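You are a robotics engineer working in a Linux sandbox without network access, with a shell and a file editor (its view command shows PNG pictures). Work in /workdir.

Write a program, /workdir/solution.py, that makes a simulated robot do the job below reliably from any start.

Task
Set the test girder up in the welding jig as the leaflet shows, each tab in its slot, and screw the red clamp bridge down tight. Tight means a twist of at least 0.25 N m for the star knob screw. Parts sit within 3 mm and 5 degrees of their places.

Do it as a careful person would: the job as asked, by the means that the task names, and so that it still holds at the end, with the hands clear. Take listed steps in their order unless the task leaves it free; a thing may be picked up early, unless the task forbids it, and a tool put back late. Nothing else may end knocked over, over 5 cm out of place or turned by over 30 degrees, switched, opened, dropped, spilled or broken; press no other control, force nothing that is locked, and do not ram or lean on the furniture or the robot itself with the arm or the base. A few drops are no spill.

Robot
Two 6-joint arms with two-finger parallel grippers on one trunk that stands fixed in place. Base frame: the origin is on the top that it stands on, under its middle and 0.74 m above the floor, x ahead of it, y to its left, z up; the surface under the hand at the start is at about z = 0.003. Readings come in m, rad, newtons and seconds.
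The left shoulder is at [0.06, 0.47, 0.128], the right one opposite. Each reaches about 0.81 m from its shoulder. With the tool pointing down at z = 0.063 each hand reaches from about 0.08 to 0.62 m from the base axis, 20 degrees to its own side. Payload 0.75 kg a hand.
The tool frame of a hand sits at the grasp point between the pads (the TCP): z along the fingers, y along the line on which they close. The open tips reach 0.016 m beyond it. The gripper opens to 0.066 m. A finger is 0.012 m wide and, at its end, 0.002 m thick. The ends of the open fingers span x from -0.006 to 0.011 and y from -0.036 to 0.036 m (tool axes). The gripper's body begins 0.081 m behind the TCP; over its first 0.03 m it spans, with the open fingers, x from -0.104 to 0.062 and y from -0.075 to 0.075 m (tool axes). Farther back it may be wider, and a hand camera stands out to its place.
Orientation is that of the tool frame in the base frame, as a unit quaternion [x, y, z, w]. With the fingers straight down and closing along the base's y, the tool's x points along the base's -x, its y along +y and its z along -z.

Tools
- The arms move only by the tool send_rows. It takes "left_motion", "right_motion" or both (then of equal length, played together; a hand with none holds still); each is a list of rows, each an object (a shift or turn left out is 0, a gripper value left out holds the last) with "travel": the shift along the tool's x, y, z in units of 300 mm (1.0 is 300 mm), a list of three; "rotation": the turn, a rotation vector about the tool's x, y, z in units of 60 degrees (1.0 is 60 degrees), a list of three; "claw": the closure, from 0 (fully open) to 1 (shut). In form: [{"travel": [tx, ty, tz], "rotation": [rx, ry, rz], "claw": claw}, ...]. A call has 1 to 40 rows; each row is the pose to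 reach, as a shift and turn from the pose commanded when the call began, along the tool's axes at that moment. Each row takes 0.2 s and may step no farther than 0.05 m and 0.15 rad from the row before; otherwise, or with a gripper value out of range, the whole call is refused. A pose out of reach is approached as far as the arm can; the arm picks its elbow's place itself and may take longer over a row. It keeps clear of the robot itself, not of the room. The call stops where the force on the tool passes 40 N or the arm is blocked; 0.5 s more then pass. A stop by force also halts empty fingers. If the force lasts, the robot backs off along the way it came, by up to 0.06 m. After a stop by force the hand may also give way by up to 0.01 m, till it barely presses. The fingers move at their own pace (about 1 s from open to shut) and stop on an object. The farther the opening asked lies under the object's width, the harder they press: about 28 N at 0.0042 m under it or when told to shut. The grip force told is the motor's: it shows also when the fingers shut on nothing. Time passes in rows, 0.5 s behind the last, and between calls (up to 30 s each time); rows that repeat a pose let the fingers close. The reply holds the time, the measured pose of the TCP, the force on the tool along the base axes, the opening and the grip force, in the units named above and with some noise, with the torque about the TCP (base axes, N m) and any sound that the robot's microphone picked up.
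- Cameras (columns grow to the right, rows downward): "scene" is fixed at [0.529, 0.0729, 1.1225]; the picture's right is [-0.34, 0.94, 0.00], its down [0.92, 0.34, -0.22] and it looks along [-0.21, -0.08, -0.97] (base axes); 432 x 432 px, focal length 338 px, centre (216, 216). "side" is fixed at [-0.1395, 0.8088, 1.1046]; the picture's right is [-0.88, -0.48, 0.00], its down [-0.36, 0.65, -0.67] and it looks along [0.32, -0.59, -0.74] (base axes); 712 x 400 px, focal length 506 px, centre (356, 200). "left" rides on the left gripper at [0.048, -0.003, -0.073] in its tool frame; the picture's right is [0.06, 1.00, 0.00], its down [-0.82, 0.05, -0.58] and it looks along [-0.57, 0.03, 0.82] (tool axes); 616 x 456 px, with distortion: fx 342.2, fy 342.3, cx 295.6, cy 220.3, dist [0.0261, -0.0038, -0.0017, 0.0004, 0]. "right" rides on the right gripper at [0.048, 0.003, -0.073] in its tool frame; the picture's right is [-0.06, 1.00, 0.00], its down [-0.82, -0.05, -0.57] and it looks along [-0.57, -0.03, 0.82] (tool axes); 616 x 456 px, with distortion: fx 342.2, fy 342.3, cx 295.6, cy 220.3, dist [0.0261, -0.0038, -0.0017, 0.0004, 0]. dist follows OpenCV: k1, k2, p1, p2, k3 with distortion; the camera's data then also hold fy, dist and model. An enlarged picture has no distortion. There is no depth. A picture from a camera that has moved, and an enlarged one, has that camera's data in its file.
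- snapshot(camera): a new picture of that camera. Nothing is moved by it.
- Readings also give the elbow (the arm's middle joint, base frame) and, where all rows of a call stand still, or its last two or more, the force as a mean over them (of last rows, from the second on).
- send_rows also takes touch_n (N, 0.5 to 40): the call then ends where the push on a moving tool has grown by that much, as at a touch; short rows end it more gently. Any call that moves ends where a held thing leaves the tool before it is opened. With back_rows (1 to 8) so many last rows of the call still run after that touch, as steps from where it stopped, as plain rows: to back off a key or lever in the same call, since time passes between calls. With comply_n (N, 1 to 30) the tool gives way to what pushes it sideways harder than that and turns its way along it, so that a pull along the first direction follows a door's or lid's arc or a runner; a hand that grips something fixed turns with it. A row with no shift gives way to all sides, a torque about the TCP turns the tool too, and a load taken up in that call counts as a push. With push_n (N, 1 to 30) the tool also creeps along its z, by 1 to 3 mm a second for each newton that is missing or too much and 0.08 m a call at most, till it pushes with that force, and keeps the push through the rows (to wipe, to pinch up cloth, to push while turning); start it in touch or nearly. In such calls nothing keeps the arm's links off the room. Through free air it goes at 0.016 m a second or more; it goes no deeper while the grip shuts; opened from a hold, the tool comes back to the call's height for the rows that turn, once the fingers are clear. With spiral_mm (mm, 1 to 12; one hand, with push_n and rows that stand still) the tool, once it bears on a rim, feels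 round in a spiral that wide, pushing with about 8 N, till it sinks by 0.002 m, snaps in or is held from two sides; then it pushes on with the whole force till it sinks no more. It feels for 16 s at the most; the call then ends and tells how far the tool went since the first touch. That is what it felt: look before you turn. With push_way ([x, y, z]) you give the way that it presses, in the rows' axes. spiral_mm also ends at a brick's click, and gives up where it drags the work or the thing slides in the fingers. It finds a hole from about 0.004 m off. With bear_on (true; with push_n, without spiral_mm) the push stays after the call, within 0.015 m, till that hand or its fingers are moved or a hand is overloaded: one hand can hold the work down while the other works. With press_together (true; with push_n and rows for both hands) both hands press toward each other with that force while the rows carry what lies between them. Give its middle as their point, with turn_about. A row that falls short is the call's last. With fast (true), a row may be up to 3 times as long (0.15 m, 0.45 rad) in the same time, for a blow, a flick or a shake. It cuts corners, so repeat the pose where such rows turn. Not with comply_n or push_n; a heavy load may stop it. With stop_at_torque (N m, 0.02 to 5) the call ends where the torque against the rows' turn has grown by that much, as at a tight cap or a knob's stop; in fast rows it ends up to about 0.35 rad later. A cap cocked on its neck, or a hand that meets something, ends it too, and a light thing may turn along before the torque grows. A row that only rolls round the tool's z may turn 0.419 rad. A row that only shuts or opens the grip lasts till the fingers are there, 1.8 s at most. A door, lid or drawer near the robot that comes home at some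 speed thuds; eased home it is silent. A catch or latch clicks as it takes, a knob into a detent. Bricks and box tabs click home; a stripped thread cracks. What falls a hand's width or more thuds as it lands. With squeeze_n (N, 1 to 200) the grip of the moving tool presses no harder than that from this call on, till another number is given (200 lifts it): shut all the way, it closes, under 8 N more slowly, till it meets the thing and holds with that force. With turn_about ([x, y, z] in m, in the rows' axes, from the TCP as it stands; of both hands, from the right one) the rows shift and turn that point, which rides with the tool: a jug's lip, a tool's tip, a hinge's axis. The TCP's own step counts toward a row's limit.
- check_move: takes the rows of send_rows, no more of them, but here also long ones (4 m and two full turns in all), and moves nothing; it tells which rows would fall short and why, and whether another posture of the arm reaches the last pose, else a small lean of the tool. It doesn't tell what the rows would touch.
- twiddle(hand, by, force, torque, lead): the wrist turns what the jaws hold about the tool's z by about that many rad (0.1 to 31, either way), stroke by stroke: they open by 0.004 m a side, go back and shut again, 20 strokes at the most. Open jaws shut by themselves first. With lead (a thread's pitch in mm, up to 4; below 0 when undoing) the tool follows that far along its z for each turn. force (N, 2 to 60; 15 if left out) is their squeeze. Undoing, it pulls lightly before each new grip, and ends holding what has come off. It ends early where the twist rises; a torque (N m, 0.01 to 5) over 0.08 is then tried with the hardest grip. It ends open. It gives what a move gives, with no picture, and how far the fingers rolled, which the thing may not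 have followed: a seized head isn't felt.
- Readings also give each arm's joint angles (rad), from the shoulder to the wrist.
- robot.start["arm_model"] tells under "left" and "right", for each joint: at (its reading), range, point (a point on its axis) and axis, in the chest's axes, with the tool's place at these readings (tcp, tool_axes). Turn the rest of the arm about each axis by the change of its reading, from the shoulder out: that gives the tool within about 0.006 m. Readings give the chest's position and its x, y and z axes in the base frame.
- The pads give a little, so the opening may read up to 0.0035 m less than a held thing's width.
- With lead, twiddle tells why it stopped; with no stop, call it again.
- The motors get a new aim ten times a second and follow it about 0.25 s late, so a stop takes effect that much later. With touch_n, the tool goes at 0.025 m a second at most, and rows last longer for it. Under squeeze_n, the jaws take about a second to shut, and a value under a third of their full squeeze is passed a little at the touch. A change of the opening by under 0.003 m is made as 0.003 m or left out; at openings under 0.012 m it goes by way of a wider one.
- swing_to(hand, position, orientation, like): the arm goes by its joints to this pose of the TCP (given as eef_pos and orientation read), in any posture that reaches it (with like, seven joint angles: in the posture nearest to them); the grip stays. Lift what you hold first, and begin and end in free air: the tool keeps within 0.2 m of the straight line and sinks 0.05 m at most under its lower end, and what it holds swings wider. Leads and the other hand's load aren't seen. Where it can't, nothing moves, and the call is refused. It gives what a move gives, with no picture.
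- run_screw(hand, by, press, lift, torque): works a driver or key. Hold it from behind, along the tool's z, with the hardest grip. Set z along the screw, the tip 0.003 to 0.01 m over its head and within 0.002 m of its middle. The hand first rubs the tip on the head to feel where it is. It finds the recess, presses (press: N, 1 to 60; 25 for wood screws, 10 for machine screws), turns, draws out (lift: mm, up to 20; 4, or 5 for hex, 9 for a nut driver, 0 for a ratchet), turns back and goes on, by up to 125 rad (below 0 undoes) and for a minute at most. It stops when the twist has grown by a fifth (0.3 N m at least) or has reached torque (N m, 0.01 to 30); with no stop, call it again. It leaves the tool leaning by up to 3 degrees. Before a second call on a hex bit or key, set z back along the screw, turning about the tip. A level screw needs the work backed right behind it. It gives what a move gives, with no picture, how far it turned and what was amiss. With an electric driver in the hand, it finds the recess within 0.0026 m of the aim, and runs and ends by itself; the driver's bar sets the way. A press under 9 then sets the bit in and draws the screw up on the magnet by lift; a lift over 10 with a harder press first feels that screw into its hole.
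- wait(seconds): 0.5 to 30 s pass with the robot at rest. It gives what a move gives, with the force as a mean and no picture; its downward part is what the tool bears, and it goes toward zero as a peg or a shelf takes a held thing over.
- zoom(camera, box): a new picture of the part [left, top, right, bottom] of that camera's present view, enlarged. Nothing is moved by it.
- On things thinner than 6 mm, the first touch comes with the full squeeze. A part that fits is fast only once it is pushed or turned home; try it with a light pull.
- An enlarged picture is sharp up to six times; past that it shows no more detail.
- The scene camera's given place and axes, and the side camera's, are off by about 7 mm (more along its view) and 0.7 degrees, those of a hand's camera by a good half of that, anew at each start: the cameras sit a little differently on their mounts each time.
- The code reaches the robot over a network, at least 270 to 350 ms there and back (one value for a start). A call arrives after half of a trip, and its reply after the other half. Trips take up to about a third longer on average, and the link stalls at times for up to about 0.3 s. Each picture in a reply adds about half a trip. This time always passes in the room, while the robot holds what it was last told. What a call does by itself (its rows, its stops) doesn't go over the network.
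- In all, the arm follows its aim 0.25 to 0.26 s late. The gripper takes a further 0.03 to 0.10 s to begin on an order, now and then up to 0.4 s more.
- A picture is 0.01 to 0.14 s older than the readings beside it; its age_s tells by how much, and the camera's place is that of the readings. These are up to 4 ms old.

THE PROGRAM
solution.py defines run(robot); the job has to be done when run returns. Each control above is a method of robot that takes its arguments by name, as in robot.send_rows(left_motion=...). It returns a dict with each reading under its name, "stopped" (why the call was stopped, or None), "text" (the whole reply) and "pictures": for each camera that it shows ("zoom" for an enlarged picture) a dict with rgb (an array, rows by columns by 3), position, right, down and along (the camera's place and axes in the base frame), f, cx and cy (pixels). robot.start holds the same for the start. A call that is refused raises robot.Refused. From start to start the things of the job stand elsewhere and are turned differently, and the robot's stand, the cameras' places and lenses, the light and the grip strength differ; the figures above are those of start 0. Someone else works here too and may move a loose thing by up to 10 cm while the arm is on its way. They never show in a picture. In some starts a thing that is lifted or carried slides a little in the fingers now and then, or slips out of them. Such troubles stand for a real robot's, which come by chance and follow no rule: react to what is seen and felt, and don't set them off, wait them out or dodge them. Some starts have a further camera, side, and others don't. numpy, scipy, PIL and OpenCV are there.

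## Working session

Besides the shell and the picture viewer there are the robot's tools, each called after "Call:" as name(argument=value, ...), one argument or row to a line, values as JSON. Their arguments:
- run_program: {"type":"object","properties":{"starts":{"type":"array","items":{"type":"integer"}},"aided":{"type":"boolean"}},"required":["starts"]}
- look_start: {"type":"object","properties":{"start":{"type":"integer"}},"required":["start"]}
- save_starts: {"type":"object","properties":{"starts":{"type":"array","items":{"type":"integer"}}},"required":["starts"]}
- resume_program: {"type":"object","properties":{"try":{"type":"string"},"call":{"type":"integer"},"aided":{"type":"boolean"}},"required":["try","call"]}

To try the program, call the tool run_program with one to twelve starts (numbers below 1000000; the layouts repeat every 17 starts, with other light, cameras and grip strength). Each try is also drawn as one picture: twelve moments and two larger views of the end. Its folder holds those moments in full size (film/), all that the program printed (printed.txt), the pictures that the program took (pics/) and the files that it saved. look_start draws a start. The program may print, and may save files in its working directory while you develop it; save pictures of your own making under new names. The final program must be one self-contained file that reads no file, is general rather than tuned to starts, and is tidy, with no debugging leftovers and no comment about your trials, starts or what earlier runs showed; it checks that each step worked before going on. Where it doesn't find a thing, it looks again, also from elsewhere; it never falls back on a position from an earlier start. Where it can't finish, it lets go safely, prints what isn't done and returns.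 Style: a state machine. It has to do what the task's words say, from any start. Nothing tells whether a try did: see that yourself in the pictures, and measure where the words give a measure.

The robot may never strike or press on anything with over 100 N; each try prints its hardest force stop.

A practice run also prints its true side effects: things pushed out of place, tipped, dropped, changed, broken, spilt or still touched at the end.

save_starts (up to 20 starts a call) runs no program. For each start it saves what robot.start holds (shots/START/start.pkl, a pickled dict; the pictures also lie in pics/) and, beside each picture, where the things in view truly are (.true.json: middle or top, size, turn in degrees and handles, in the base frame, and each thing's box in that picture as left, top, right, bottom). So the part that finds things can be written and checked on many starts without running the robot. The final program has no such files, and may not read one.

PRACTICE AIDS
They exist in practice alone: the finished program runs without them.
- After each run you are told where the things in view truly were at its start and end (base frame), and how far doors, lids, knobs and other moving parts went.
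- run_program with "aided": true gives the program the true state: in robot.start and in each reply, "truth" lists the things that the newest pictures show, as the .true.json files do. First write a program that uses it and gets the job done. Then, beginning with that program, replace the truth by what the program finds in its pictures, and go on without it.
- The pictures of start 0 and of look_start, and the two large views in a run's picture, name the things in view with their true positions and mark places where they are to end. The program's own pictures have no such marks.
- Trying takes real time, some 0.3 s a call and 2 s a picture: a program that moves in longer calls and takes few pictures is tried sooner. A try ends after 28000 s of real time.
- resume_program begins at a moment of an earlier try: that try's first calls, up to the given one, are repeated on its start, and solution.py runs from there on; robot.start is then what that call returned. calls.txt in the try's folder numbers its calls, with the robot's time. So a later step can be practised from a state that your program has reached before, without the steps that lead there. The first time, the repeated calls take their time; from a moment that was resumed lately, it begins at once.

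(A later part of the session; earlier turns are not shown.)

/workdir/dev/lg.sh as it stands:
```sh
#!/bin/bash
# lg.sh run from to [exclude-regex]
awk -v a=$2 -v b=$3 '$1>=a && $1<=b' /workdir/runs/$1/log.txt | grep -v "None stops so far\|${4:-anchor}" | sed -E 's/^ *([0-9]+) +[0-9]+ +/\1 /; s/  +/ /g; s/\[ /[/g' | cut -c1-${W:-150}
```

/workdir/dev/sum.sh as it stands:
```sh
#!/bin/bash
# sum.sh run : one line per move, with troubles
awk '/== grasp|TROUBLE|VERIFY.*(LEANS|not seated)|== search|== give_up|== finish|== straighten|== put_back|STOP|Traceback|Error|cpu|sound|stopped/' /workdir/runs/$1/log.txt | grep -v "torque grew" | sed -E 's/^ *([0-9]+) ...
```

```bash
cd /workdir; W=170 dev/lg.sh 031_start43 560 628 | grep -v "call " | head -90
```

```text
560 advance left 3 short -0.3 miss [0.2 -0. -0.3] [0.1 -0. -0. ]° w55.4 F [2. -4. 12.]
562 track l+r bottom flange True g0 m33 s0.51 a51 st1.0 [-0.1 -0. -0.1] [-0. 0. -0.]° slip 0.2 0.0 at [288.7 -7.7 32.9] ERR [-0.1 0.2 -0.1] tilt 0/0
562 track l+r end plate True g0 m73/68/65/64 s0.63 a85 st1.0 [0.6 0.4 -0.1] [0.1 -0.1 0.1]° slip 0.0 0.3 at [287.5 87.9 65.8] ERR [-0.4 -0.1 0.1] tilt 0/0
562 GAUGE toes [0.2 -0.3 0. ] turn [-0. -0.1 0.1] hold [-0.2 -0.2 -0.5] [-0.1 -0.1 -0.1]°
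562 == release 
564 claw left 66.0 -> 66.0 moved [0.2 -0.5 0. ] [-0.2 -0.1 0. ]°
565 follow left 2 miss [-0.6 -1.2 1.9] [-0.1 0.1 0.1]° at [288. 82. 143.] w66.0 F [-1. 1. -7.]
565 == verify 
567 track l+r web True g0 m91/79/80 s0.53 a123 st1.1 [-0.1 -0.1 -0. ] [0.1 0.1 -0. ]° slip 0.1 0.1 at [288.7 -8. 66. ] ERR [-0.1 -0. -0. ] tilt 0/0
567 track l+r stiffener True g0 m45/35/35 s0.62 a52 st0.8 [-0.1 0.3 0.1] [0. -0. -0.1]° slip 0.1 0.2 at [304. -35.5 65.6] ERR [0. 0.3 -0.2] tilt 0/0
567 track l+r stiffener True g0 m11/-7/-3 s0.49 a22 st0.7 [0. 0. 0.] [0.1 -0. -0.1]° slip 0.1 0.1 at [273.2 -36.1 65.5] ERR [0.1 -0. -0.2] tilt 0/0
567 track l+r stiffener True g0 m29/19/20 s0.58 a41 st0.5 [-0. -0.1 0. ] [0.1 0. -0.2]° slip 0.1 0.0 at [272.9 20.5 65.5] ERR [0.4 0.6 -0.2] tilt 0/0
567 track l+r stiffener True g0 m68/22/20 s0.60 a81 st1.1 [-0. -0.2 0. ] [-0.1 0.1 -0.3]° slip 0.1 0.3 at [303.5 20.5 65.5] ERR [0. 0.3 -0.2] tilt 0/0
567 track l+r end plate True g1 m89/97/13/-11 s0.68 a102 st1.9 [-0.3 0.4 -0.2] [-0. 0.2 -0.1]° slip 0.7 0.7 at [287.3 88.5 65.9] ERR [-0.5 0.5 0.2] tilt 0/0
567 VERIFY end plate seated [-0.5 -0.5 0. ] [0. 0. 0.2]°
567 == choose 
567 == inspect left end plate [461. 216. 40.] -> jig [0. -96. 6.] lean 30/29 cost 1.0
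568 follow left 1 miss [-0. -0.5 3.8] [-0.3 -0.4 -0.3]° at [401. 172. 171.] w66.0 F [-2. 2. -6.]
569 track l end plate True g0 m24/21 s0.67 a30 st0.5 [-0. 0.8 0. ] [0.6 0.2 0.7]° at [461. 216.9 39.6] ERR [0.3 0.2 -0.2] tilt 0/1
569 == grasp left end plate [461. 217. 40.] -> jig [0. -96. 6.] lean 30/29 cost 1.0
570 follow left 2 miss [0.1 2.2 -0.3] [0.3 -0.1 0. ]° at [461. 254. 106.] w66.0 F [3. -1. 5.]
571 claw left 66.0 -> 66.0 moved [-0.1 0.1 -0.4] [0. -0. 0.]°
572 track l end plate True g0 m46/39 s0.80 a47 st0.6 [0.2 0.2 -0.3] [0.2 -0.8 -0.1]° at [460.8 217. 39.3] ERR [0.1 0.3 -0.5] tilt 0/0
573 follow left 3 miss [0.9 0.1 -1.4] [-0. 0.4 0.1]° at [461. 238. 83.] w66.0 F [1. 0. 4.]
576 advance left 3 short -0.4 miss [-0.1 0.1 -0.5] [-0.1 0. 0. ]° w66.0 F [2. -0. 4.]
577 claw left 0.0 -> 55.4 moved [-0.1 -0.4 -0.1] [-0.2 0.1 0.3]°
578 follow left 2 miss [-1.8 0.4 -5.2] [0.4 0.5 -0.2]° at [459. 228. 102.] w55.4 F [-1. -1. -9.]
579 follow left 1 miss [0.7 0.7 -1.2] [0.2 0.3 -0.1]° at [461. 229. 106.] w55.4 F [0. -1. -8.]
579 == carry 
580 track l end plate True g3 m31/26/26/42 s0.86 a44 st0.6 [0.2 -2.2 -5.3] [-1.8 -0.2 -0.2]° at [460.8 216.6 73.5] ERR [0.1 -0.1 -5.2] tilt 0/2
580 HOLD [-0.3 0.2 5.4] [-0.1 1.7 0.2]°
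581 follow right 1 miss [1.6 -1.3 -0.1] [-0.1 -0.1 0.2]° at [217. -743. 250.] w66.0 F [6. -9. 4.]
582 follow left 2 miss [2. 1.9 -4.2] [0.5 0.4 0.2]° at [291. -96. 176.] w55.4 F [-2. 7. -1.]
583 follow right 1 miss [0.7 -1.4 1.4] [-0.2 -0.2 -0.2]° at [434. -154. 160.] w66.0 F [-19. -10. -4.]
585 track l+r end plate True g4 m34/56/57/54/60 s0.60 a77 st1.4 [0.1 2.1 6.3] [1.4 0.1 -0. ]° slip 0.0 0.3 at [290.4 -106.1 149.1] ERR [-0.3 -0. 0.3] tilt 3/3
585 GAUGE toes [0.1 3.7 83.2] turn [2.6 1.1 -0. ] hold [0.8 0.9 -5.5] [-0.3 -1.5 -0.1]°
585 == line_up 
586 follow left 4 miss [-0.7 -0.7 2.6] [-0.3 -0.1 0. ]° at [290. -98. 120.] w55.4 F [1. -0. 3.]
587 follow left 3 miss [-0.5 -1.2 2.1] [-0.2 -0.2 -0.1]° at [290. -98. 120.] w55.4 F [1. -2. 4.]
589 track l+r end plate True g0 m63/59/58/55 s0.58 a81 st1.5 [0.6 0.4 0.6] [-0. -0.3 -0. ]° slip 0.0 0.3 at [289.4 -109.1 92.7] ERR [-0.3 -0.2 -0.1] tilt 0/0
589 GAUGE toes [-0.2 -0.8 26.7] turn [-0.1 -0.2 -0.1] hold [0.1 0. -0.9] [-0. -0. 0.1]°
589 == line_up 
590 follow left 3 miss [-0.3 -0.2 -0.4] [-0.2 0. -0.2]° at [290. -93. 102.] w55.4 F [3. -5. 3.]
592 track l+r bottom flange True g0 m52 s0.49 a82 st2.0 [-0.1 0.1 -0.1] [0. 0. -0.]° slip 0.4 0.1 at [288.5 -7.6 32.9] ERR [-0.2 0.3 -0.1] tilt 0/0
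592 track l+r end plate True g0 m60/55/53/51 s0.59 a77 st1.3 [0.7 0. -0.4] [-0. -0.3 0.1]° slip 0.0 0.5 at [289.8 -104.3 75.6] ERR [0.1 -0.4 -0.2] tilt 0/0
592 GAUGE toes [-0.1 -0.6 9.4] turn [-0.1 -0. -0.1] hold [-0.3 -0.1 0.2] [0.1 -0.1 -0. ]°
592 == insert 
594 advance left 2 short 3.3 miss [-0. -2.4 3.3] [-1. -0.1 0.3]° w55.4 F [4. -7. 11.]
596 track l+r bottom flange True g0 m62 s0.52 a87 st2.0 [-0. 0.1 -0.1] [0. 0. 0.]° slip 0.4 0.0 at [288.5 -7.5 32.9] ERR [-0.2 0.4 -0.1] tilt 0/0
596 track l+r end plate True g0 m64/61/59/57 s0.62 a81 st2.6 [0.8 2.5 0.2] [2.8 -0. -0. ]° slip 0.0 0.4 at [290.3 -105.3 70. ] ERR [-0.4 -0.3 0.2] tilt 2/2
596 GAUGE toes [0.3 -0.5 4. ] turn [1.9 0.1 0.2] hold [-2.2 -0.2 -1.6] [-0.2 -2.9 0. ]°
597 follow left 1 miss [-1.4 0.2 -3.8] [0.4 -0.1 -0.3]° at [289. -95. 105.] w55.4 F [-0. 1. -10.]
598 follow left 1 miss [0.2 0.3 -0.2] [0.2 0.3 -0.1]° at [291. -95. 108.] w55.4 F [-1. 1. -9.]
600 track l+r bottom flange True g0 m53 s0.50 a81 st2.0 [-0.1 0.1 -0.1] [0. 0. -0.2]° slip 0.4 0.0 at [288.5 -7.4 32.9] ERR [-0.3 0.6 -0.1] tilt 0/0
600 track l+r end plate True g0 m71/66/64/63/69 s0.62 a86 st1.9 [0.7 -0.9 0.2] [-1. -0.3 0.1]° slip 0.0 0.6 at [290.6 -105.4 82. ] ERR [-0.1 -0.4 -0.7] tilt 1/1
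600 GAUGE toes [0.6 -1.1 16.2] turn [1.3 0.4 0.5] hold [0.9 -0.5 0.1] [0.3 0.9 -0.1]°
600 !! TROUBLE the end plate does not go into its seat
600 == recover 
601 == put_back 
602 follow left 1 miss [0.5 0.6 -1.5] [0.1 0.1 -0. ]° at [292. -94. 128.] w55.4 F [-1. 1. -9.]
603 follow left 1 miss [1.8 1. -1.6] [0.1 -0.3 0.2]° at [293. -93. 147.] w55.4 F [0. 0. -10.]
604 follow left 1 miss [-0.4 0.5 -0.6] [-0. 0.2 -0.1]° at [293. -93. 166.] w55.4 F [-2. 1. -9.]
605 follow left 1 miss [0.4 0.8 -2.3] [0.1 0.1 -0. ]° at [293. -92. 184.] w55.4 F [-1. 1. -9.]
606 follow left 2 miss [0.6 0.3 -1. ] [0.4 -0.2 -0.1]° at [461. 228. 98.] w55.4 F [14. -6. -3.]
607 follow right 1 miss [-1.2 1. 0.1] [-0.2 0.1 0.1]° at [387. 85. 142.] w66.0 F [10. 17. 1.]
609 track l+r end plate True g0 m101/97/95/94/100 s0.66 a110 st2.3 [0.4 0. -0.9] [0.1 -0. -0.1]° slip 0.0 0.7 at [460.6 219.2 73.6] ERR [-0.1 0.5 -0.2] tilt 1/1
609 GAUGE toes [0.2 1.8 33.3] turn [0.1 -0.3 0.1] hold [-0.6 0.5 -0. ] [-0.1 -0.1 -0. ]°
609 == line_up 
610 follow left 3 miss [1. -0. 0.9] [-0. 0. 0.3]° at [462. 228. 87.] w55.4 F [3. 0. 5.]
611 follow left 3 miss [0.6 -0.1 0. ] [0.3 -0.3 0.1]° at [462. 228. 86.] w55.4 F [2. 0. 4.]
612 follow left 3 miss [0.6 0.6 -0.3] [-0.1 -0.2 0. ]° at [462. 228. 86.] w55.4 F [2. 1. 3.]
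614 track l+r end plate True g0 m93/89/87/86/93 s0.64 a106 st2.9 [0.7 -0.5 -1. ] [0. -0.1 -0.1]° slip 0.0 0.8 at [461.4 217.5 58.9] ERR [-0.3 0.8 0.2] tilt 0/0
614 GAUGE toes [0.8 0.1 18.6] turn [0. 0. -0.2] hold [0.1 -0.1 1.3] [-0.3 -0.1 0. ]°
614 == insert 
618 advance left 4 short -0.7 miss [0.6 -0.7 -0.7] [-0.1 0.1 0.2]° w55.4 F [3. 1. 10.]
620 track l+r end plate True g0 m68/63/61/59 s0.65 a77 st1.6 [0.7 0.3 -0.1] [-0. -0.2 0.1]° slip 0.0 0.4 at [461.3 216.6 39.6] ERR [-0.3 0.9 -0.1] tilt 0/0
620 GAUGE toes [0.6 -0.9 -0.5] turn [-0.2 0. 0.2] hold [-0.4 -0.4 -0.1] [-0. -0. 0.1]°
620 == release 
622 claw left 66.0 -> 66.0 moved [0.1 0.2 -0. ] [0.2 -0. -0.2]°
623 follow left 2 miss [0.5 0.6 0.1] [-0.1 -0.2 -0. ]° at [461. 252. 105.] w66.0 F [-1. -1. -7.]
623 == verify 
625 track l+r web None g0 m-inf/-inf/-inf s0.00 a0 st0.0 slip at [288.6 -7.9 66. ] ERR [-0.1 -1. 0. ] tilt 0/0
625 track l+r stiffener None g0 m-inf/-inf/-inf s0.00 a0 st0.0 slip at [304. -35.5 65.5] ERR [0. 0.3 -0.3] tilt 0/0
625 track l+r stiffener None g0 m-inf/-inf/-inf s0.00 a0 st0.0 slip at [273.2 -36.1 65.5] ERR [0.2 0. -0.3] tilt 0/0
625 track l+r stiffener None g0 m-inf/-inf/-inf s0.00 a0 st0.0 slip at [272.9 20.6 65.5] ERR [0.4 -0.3 -0.3] tilt 0/0
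625 track l+r stiffener None g0 m-inf/-inf/-inf s0.00 a0 st0.0 slip at [303.5 20.5 65.5] ERR [0. 0.3 -0.3] tilt 0/0
625 track l+r end plate None g0 m-inf/-inf/-inf s0.00 a0 st0.0 slip at [287.3 88.5 66. ] ERR [-0.5 0.5 0.3] tilt 0/0
625 track l+r end plate True g0 m107 s0.70 a115 st1.5 [-0. 0.4 -0.1] [0.3 0. 0.1]° slip 0.3 0.2 at [461.6 216.7 39.5] ERR [-0.1 1.1 -0.2] tilt 0/0
625 VERIFY end plate not seated [0.7 -0.6 -0.5] [-0.1 0. 0.3]°
625 == choose 
```

Call:
run_program(
  starts=[46,48,49,51],
  aided=true,
)

```text
start 46: the program ran to its end; ended at 2067 s after 973 calls; force stops 0; side effects: none; picture: runs/032_start46/film.png
truly, at the start (base frame, m): dark bottom flange middle [0.226, 0.385, 0.023], turned -90.0 degrees; bright top flange middle [0.316, 0.385, 0.023], turned -90.0 degrees; long web plate middle [0.385, 0.385, 0.04], turned -90.0 degrees; narrow stiffener middle [0.452, 0.497, 0.037], turned -90.0 degrees; narrow stiffener middle [0.452, 0.452, 0.037], turned -90.0 degrees; narrow stiffener middle [0.452, 0.407, 0.037], turned -90.0 degrees; narrow stiffener middle [0.452, 0.362, 0.037], turned -90.0 degrees; girder end plate middle [0.452, 0.317, 0.037], turned -90.0 degrees; girder end plate middle [0.452, 0.272, 0.037], turned -90.0 degrees; yellow stop disc middle [0.457, 0.055, 0.017], turned 71.0 degrees; yellow stop disc middle [0.635, -0.358, 0.017], turned 126.0 degrees; yellow stop disc middle [0.161, -0.07, 0.017], turned 31.0 degrees; yellow stop disc middle [0.533, -0.249, 0.017], turned 167.0 degrees; yellow stop disc middle [0.145, -0.184, 0.017], turned 119.0 degrees; yellow stop disc middle [0.255, -0.411, 0.017], turned 23.0 degrees; brass earth stud middle [0.452, -0.199, 0.058], turned -90.0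 degrees
truly, at the end (base frame, m): dark bottom flange middle [0.277, 0.049, 0.033], turned -90.0 degrees; bright top flange middle [0.277, 0.049, 0.099], turned -90.0 degrees; long web plate middle [0.278, 0.049, 0.066], turned -90.0 degrees; narrow stiffener middle [0.293, 0.021, 0.063], turned -90.0 degrees; narrow stiffener middle [0.293, 0.077, 0.063], turned -90.0 degrees; narrow stiffener middle [0.262, 0.077, 0.063], turned 90.0 degrees; narrow stiffener middle [0.262, 0.021, 0.063], turned 90.0 degrees; girder end plate middle [0.278, -0.047, 0.063], turned -89.0 degrees; girder end plate middle [0.277, 0.145, 0.063], turned -90.0 degrees; yellow stop disc middle [0.328, 0.125, 0.027], turned 56.0 degrees; yellow stop disc middle [0.228, -0.025, 0.027], turned -145.0 degrees; yellow stop disc middle [0.278, 0.175, 0.027], turned -29.0 degrees; yellow stop disc middle [0.328, -0.025, 0.027], turned -133.0 degrees; yellow stop disc middle [0.228, 0.125, 0.027], turned 14.0 degrees; yellow stop disc middle [0.278, -0.075, 0.027], turned 68.0 degrees; brass earth stud middle [0.328, -0.075, 0.042], turned -76.0 degrees
The girder is set up and clamped.
calls 973 real 2371 s cpu 173 s seated 19

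start 48: the program ran to its end; ended at 2089 s after 987 calls; force stops 0; side effects: none; picture: runs/032_start48/film.png
truly, at the start (base frame, m): dark bottom flange middle [0.226, 0.385, 0.023], turned -90.0 degrees; bright top flange middle [0.316, 0.385, 0.023], turned -90.0 degrees; long web plate middle [0.385, 0.385, 0.04], turned -90.0 degrees; narrow stiffener middle [0.452, 0.497, 0.037], turned -90.0 degrees; narrow stiffener middle [0.452, 0.452, 0.037], turned -90.0 degrees; narrow stiffener middle [0.452, 0.407, 0.037], turned -90.0 degrees; narrow stiffener middle [0.452, 0.362, 0.037], turned -90.0 degrees; girder end plate middle [0.452, 0.317, 0.037], turned -90.0 degrees; girder end plate middle [0.452, 0.272, 0.037], turned -90.0 degrees; yellow stop disc middle [0.212, -0.439, 0.017], turned 121.0 degrees; yellow stop disc middle [0.414, 0.123, 0.017], turned -4.0 degrees; yellow stop disc middle [0.511, -0.261, 0.017], turned -15.0 degrees; yellow stop disc middle [0.508, -0.432, 0.017], turned -86.0 degrees; yellow stop disc middle [0.389, -0.036, 0.017], turned -91.0 degrees; yellow stop disc middle [0.643, -0.239, 0.017], turned 167.0 degrees; brass earth stud middle [0.452, -0.199, 0.058], turned -90.0 degrees
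truly, at the end (base frame, m): dark bottom flange middle [0.278, 0.049, 0.033], turned -90.0 degrees; bright top flange middle [0.278, 0.049, 0.099], turned -90.0 degrees; long web plate middle [0.278, 0.049, 0.066], turned -90.0 degrees; narrow stiffener middle [0.263, 0.021, 0.063], turned 90.0 degrees; narrow stiffener middle [0.294, 0.021, 0.063], turned -89.0 degrees; narrow stiffener middle [0.294, 0.077, 0.063], turned -89.0 degrees; narrow stiffener middle [0.262, 0.077, 0.063], turned 90.0 degrees; girder end plate middle [0.278, -0.047, 0.063], turned -90.0 degrees; girder end plate middle [0.278, 0.145, 0.063], turned -89.0 degrees; yellow stop disc middle [0.228, -0.025, 0.027], turned 121.0 degrees; yellow stop disc middle [0.328, 0.125, 0.027], turned -5.0 degrees; yellow stop disc middle [0.328, -0.025, 0.027], turned 60.0 degrees; yellow stop disc middle [0.278, -0.075, 0.027], turned -41.0 degrees; yellow stop disc middle [0.278, 0.175, 0.027], turned -120.0 degrees; yellow stop disc middle [0.228, 0.125, 0.027], turned -132.0 degrees; brass earth stud middle [0.328, -0.075, 0.042], turned -75.0 degrees
The girder is set up and clamped.
calls 987 real 2335 s cpu 146 s seated 19

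start 49: the program ran to its end; ended at 2456 s after 1158 calls; force stops 0; side effects: none; picture: runs/032_start49/film.png
truly, at the start (base frame, m): dark bottom flange middle [0.226, 0.485, 0.023], turned -90.0 degrees; bright top flange middle [0.316, 0.485, 0.023], turned -90.0 degrees; long web plate middle [0.385, 0.485, 0.04], turned -90.0 degrees; narrow stiffener middle [0.452, 0.597, 0.037], turned -90.0 degrees; narrow stiffener middle [0.452, 0.552, 0.037], turned -90.0 degrees; narrow stiffener middle [0.452, 0.507, 0.037], turned -90.0 degrees; narrow stiffener middle [0.452, 0.462, 0.037], turned -90.0 degrees; girder end plate middle [0.452, 0.417, 0.037], turned -90.0 degrees; girder end plate middle [0.452, 0.372, 0.037], turned -90.0 degrees; yellow stop disc middle [0.089, 0.04, 0.017], turned -105.0 degrees; yellow stop disc middle [0.454, 0.05, 0.017], turned 17.0 degrees; yellow stop disc middle [0.115, -0.079, 0.017], turned 27.0 degrees; yellow stop disc middle [0.369, -0.31, 0.017], turned 26.0 degrees; yellow stop disc middle [0.422, 0.225, 0.017], turned 154.0 degrees; yellow stop disc middle [0.591, -0.156, 0.017], turned -1.0 degrees; brass earth stud middle [0.452, -0.099, 0.058], turned -90.0 degrees
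truly, at the end (base frame, m): dark bottom flange middle [0.278, 0.149, 0.033], turned -90.0 degrees; bright top flange middle [0.278, 0.149, 0.099], turned -90.0 degrees; long web plate middle [0.278, 0.149, 0.066], turned -90.0 degrees; narrow stiffener middle [0.262, 0.12, 0.063], turned -90.0 degrees; narrow stiffener middle [0.262, 0.177, 0.063], turned 90.0 degrees; narrow stiffener middle [0.293, 0.177, 0.063], turned -90.0 degrees; narrow stiffener middle [0.293, 0.121, 0.063], turned -90.0 degrees; girder end plate middle [0.278, 0.053, 0.063], turned -89.0 degrees; girder end plate middle [0.277, 0.245, 0.063], turned -90.0 degrees; yellow stop disc middle [0.228, 0.225, 0.027], turned -136.0 degrees; yellow stop disc middle [0.328, 0.225, 0.027], turned 37.0 degrees; yellow stop disc middle [0.228, 0.075, 0.027], turned -19.0 degrees; yellow stop disc middle [0.278, 0.025, 0.027], turned 56.0 degrees; yellow stop disc middle [0.278, 0.275, 0.027], turned 155.0 degrees; yellow stop disc middle [0.328, 0.075, 0.027], turned 32.0 degrees; brass earth stud middle [0.328, 0.025, 0.042], turned -60.0 degrees
Trouble: the left arm stopped: stopped in row 4 (left hand): the held thing left the tool; the commanded pose is now the measured one
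Trouble: the right arm stopped: stopped in row 1 (right hand): the held thing left the tool; the commanded pose is now the measured one
Trouble: the left arm stopped: stopped in row 7 (left hand): the held thing left the tool; the commanded pose is now the measured one
Trouble: the left arm stopped: stopped in row 3 (left hand): the held thing left the tool; the commanded pose is now the measured one
Trouble: the left arm stopped: stopped in row 6 (left hand): the held thing left the tool; the commanded pose is now the measured one
The girder is set up and clamped.
calls 1158 real 2774 s cpu 231 s seated 19

start 51: the program ran to its end; ended at 2163 s after 1001 calls; force stops 0; side effects: none; picture: runs/032_start51/film.png
truly, at the start (base frame, m): dark bottom flange middle [0.226, 0.335, 0.023], turned -90.0 degrees; bright top flange middle [0.316, 0.335, 0.023], turned -90.0 degrees; long web plate middle [0.385, 0.335, 0.04], turned -90.0 degrees; narrow stiffener middle [0.452, 0.447, 0.037], turned -90.0 degrees; narrow stiffener middle [0.452, 0.402, 0.037], turned -90.0 degrees; narrow stiffener middle [0.452, 0.357, 0.037], turned -90.0 degrees; narrow stiffener middle [0.452, 0.312, 0.037], turned -90.0 degrees; girder end plate middle [0.452, 0.267, 0.037], turned -90.0 degrees; girder end plate middle [0.452, 0.222, 0.037], turned -90.0 degrees; yellow stop disc middle [0.084, -0.136, 0.017], turned 58.0 degrees; yellow stop disc middle [0.586, -0.384, 0.017], turned -176.0 degrees; yellow stop disc middle [0.214, -0.43, 0.017], turned -158.0 degrees; yellow stop disc middle [0.302, -0.494, 0.017], turned 121.0 degrees; yellow stop disc middle [0.456, -0.096, 0.017], turned 162.0 degrees; yellow stop disc middle [0.58, -0.317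, 0.017], turned 161.0 degrees; brass earth stud middle [0.452, -0.249, 0.058], turned -90.0 degrees
truly, at the end (base frame, m): dark bottom flange middle [0.278, -0.001, 0.033], turned -90.0 degrees; bright top flange middle [0.278, -0.001, 0.099], turned -90.0 degrees; long web plate middle [0.278, -0.001, 0.066], turned -90.0 degrees; narrow stiffener middle [0.293, 0.027, 0.063], turned -90.0 degrees; narrow stiffener middle [0.262, 0.027, 0.063], turned 90.0 degrees; narrow stiffener middle [0.262, -0.029, 0.063], turned -90.0 degrees; narrow stiffener middle [0.293, -0.029, 0.063], turned -91.0 degrees; girder end plate middle [0.277, 0.095, 0.063], turned -90.0 degrees; girder end plate middle [0.278, -0.097, 0.063], turned -90.0 degrees; yellow stop disc middle [0.278, 0.125, 0.027], turned -17.0 degrees; yellow stop disc middle [0.278, -0.125, 0.027], turned -118.0 degrees; yellow stop disc middle [0.228, -0.075, 0.027], turned -157.0 degrees; yellow stop disc middle [0.328, -0.075, 0.027], turned -178.0 degrees; yellow stop disc middle [0.328, 0.075, 0.027], turned -168.0 degrees; yellow stop disc middle [0.228, 0.075, 0.027], turned -110.0 degrees; brass earth stud middle [0.328, -0.125, 0.042], turned -60.0 degrees
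The girder is set up and clamped.
calls 1001 real 2344 s cpu 166 s seated 19
```

View /workdir/runs/032_start49/film.png

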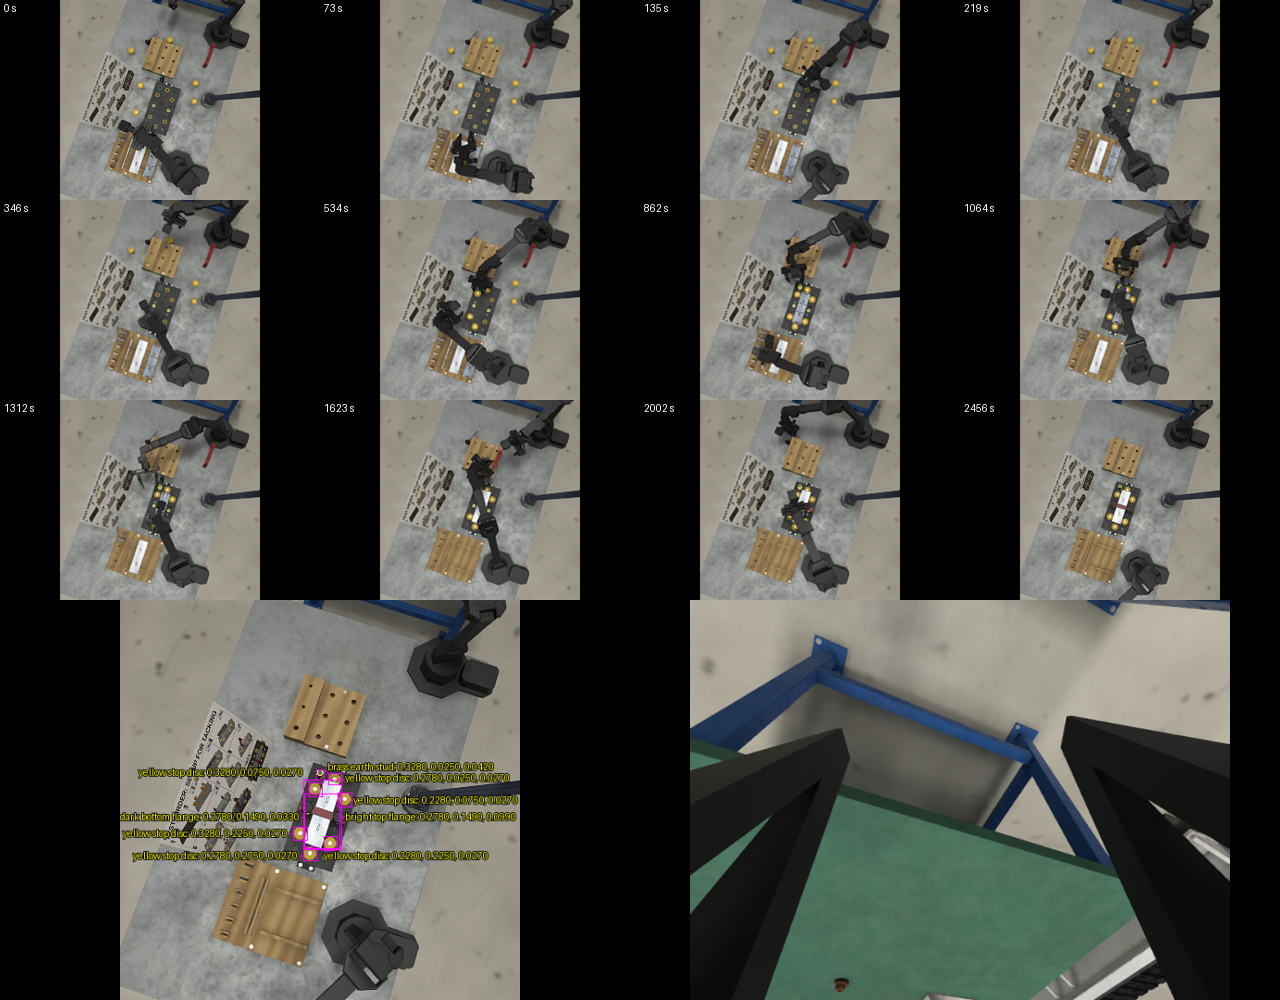

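```bash
cd /workdir; W=140 dev/sum.sh 032_start49 | grep -v "^[0-9]* call" | head -70; W=200 dev/lg.sh 032_start49 1140 1160
```

```text
13 cpu 15 s
52 cpu 12 s
54 L disc [430 228 27] -> jig [0 125 0] lean 1/0 c0.2
90 L disc [464 53 27] -> jig [50 75 0] lean 19/20 c0.4
104 !! TROUBLE the L arm stopped: stopped in row 4 (left hand): the held thing left the tool; the commanded pose is now the measured one
114 L disc [450 68 27] -> jig [50 75 0] lean 11/10 c0.2
149 R disc [381 -307 28] -> jig [0 -125 0] lean 9/10 c0.4
190 R disc [603 -152 27] -> jig [50 -75 0] lean 30/29 c1.0
203 !! TROUBLE the R arm stopped: stopped in row 1 (right hand): the held thing left the tool; the commanded pose is now the measured one
213 R disc [604 -150 27] -> jig [50 -75 0] lean 30/29 c1.0
252 L disc [99 40 27] -> jig [-50 75 0] lean 31/29 c1.2
288 R disc [125 -79 27] -> jig [-50 -75 0] lean 30/29 c1.2
326 R brass stud [463 -97 81] -> jig [50 -125 0] lean 19/20 c0.4
358 L bottom flange [232 486 23] -> jig [0 0 0] lean 30/29 c2.2
394 L web [392 487 40] -> jig [0 0 6] lean 0/0 c0.3
430 L stiffener [459 510 40] -> jig [16 28 6] lean 0/0 c0.2
469 L stiffener [459 465 40] -> jig [16 -28 6] lean 1/0 c0.2
506 L stiffener [458 555 39] -> jig [-16 28 6] lean 0/0 c0.3
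548 L stiffener [458 600 39] -> jig [-16 -28 6] lean 0/0 c0.4
597 L end plate [460 374 39] -> jig [0 96 6] lean 0/0 c0.2
630 L end plate [459 419 39] -> jig [0 -96 6] lean 1/0 c0.3
663 L top flange [323 487 23] -> jig [0 0 66] lean 0/0 c0.3
676 !! TROUBLE the L arm stopped: stopped in row 7 (left hand): the held thing left the tool; the commanded pose is now the measured one
686 L top flange [329 419 23] -> jig [0 0 66] lean 0/0 c0.3
716 R clamp bridge [101 -282 79] -> block [-170 -60 26] lean 21/19 c2.6
735 VERIFY clamp bridge not seated [3.2 -1.2 0.3] [-0.3 -0.3 -0.1]°
738 L clamp bridge [296 -159 104] -> jig [0 0 0] lean 49/50 c1.7
750 !! TROUBLE the L arm stopped: stopped in row 3 (left hand): the held thing left the tool; the commanded pose is now the measured one
758 cpu 15 s
761 L clamp bridge [291 -158 102] -> jig [0 0 0] lean 51/50 c1.8
773 !! TROUBLE the L arm stopped: stopped in row 6 (left hand): the held thing left the tool; the commanded pose is now the measured one
779 cpu 14 s
782 L clamp bridge [286 -158 100] -> jig [0 0 0] lean 42/40 c1.6
816 R screw [339 -34 20] -> jig [50 0 94] lean 17/-1 c8.9
830 L screw [399 100 209] -> jig [50 0 94] lean 24/20 c8.9
911 R screw [519 -243 19] -> jig [-50 0 94] lean 24/-1 c9.9
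923 L screw [320 -200 150] -> jig [-50 0 94] lean 70/10 c9.9
1157 == finish 
1140 claw left 58.0 -> 57.7 moved [-1.6 -0.5 -0.2] [-0.1 0. -0.4]°
1143 roll left to -2.69 q -2.692 twist -0.01 [-0.4 -0.5 -0.3] w57.7 
1144 track l star knob screw True g0 m44/40 s0.66 a51 st0.9 [0.1 -0. -1.3] [-0.2 0.1 2.5]° at [236.8 150.5 133.6] 
1145 follow left 1 miss [-0.1 0.3 -0.3] [0.1 -0. -0.1]° at [237. 151. 142.] w57.7 F [4. -10. 1.]
1146 claw left 0.0 -> 38.4 moved [0.5 0.3 0.1] [0. -0.2 -0.2]°
1147 call send_rows {} stopped in row 4 (left hand): the torque grew by the amount asked; the commanded pose is now the measured one stopped in row 4 (left hand): the torque grew by the amount asked; 
1148 sync left OK [-0. 0. 0.1] [0. -0. 0.3]°
1148 roll left to 2.69 q -2.318 twist 0.12 [0.1 -0.1 -0.1] w38.4 CUT
1148 == pull_tight 
1149 roll left to -2.27 q -2.299 twist 0.29 [0. -0. -0.1] w38.4 
1150 roll left to -2.23 q -2.260 twist 0.38 [0. -0. -0.] w38.4 
1151 roll left to -2.19 q -2.229 twist 0.48 [0. -0. 0.] w38.4 
1152 roll left to -2.15 q -2.196 twist 0.56 [0. 0.1 0. ] w38.4 
1153 roll left to -2.11 q -2.157 twist 0.68 [0. -0. -0.] w38.4 
1155 claw left 58.0 -> 58.5 moved [-0.4 -0.2 0.1] [0. 0.2 0.1]°
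1156 track l star knob screw True g0 m34/31 s0.62 a44 st1.2 [-0.1 0.2 0.2] [0.3 0.6 21.5]° at [236.8 150.7 133.8] 
1157 follow left 1 miss [0.1 -0.2 0.3] [-0.1 -0.2 -0.1]° at [237. 151. 161.] w58.5 F [0. -2. -6.]
1157 == choose 
1157 == tighten 
1157 == finish 
1158 follow left 2 miss [-0.2 -0.2 0.1] [0.2 0.1 -0.2]° at [210. 728. 252.] w58.5 F [5. 8. 2.]
```

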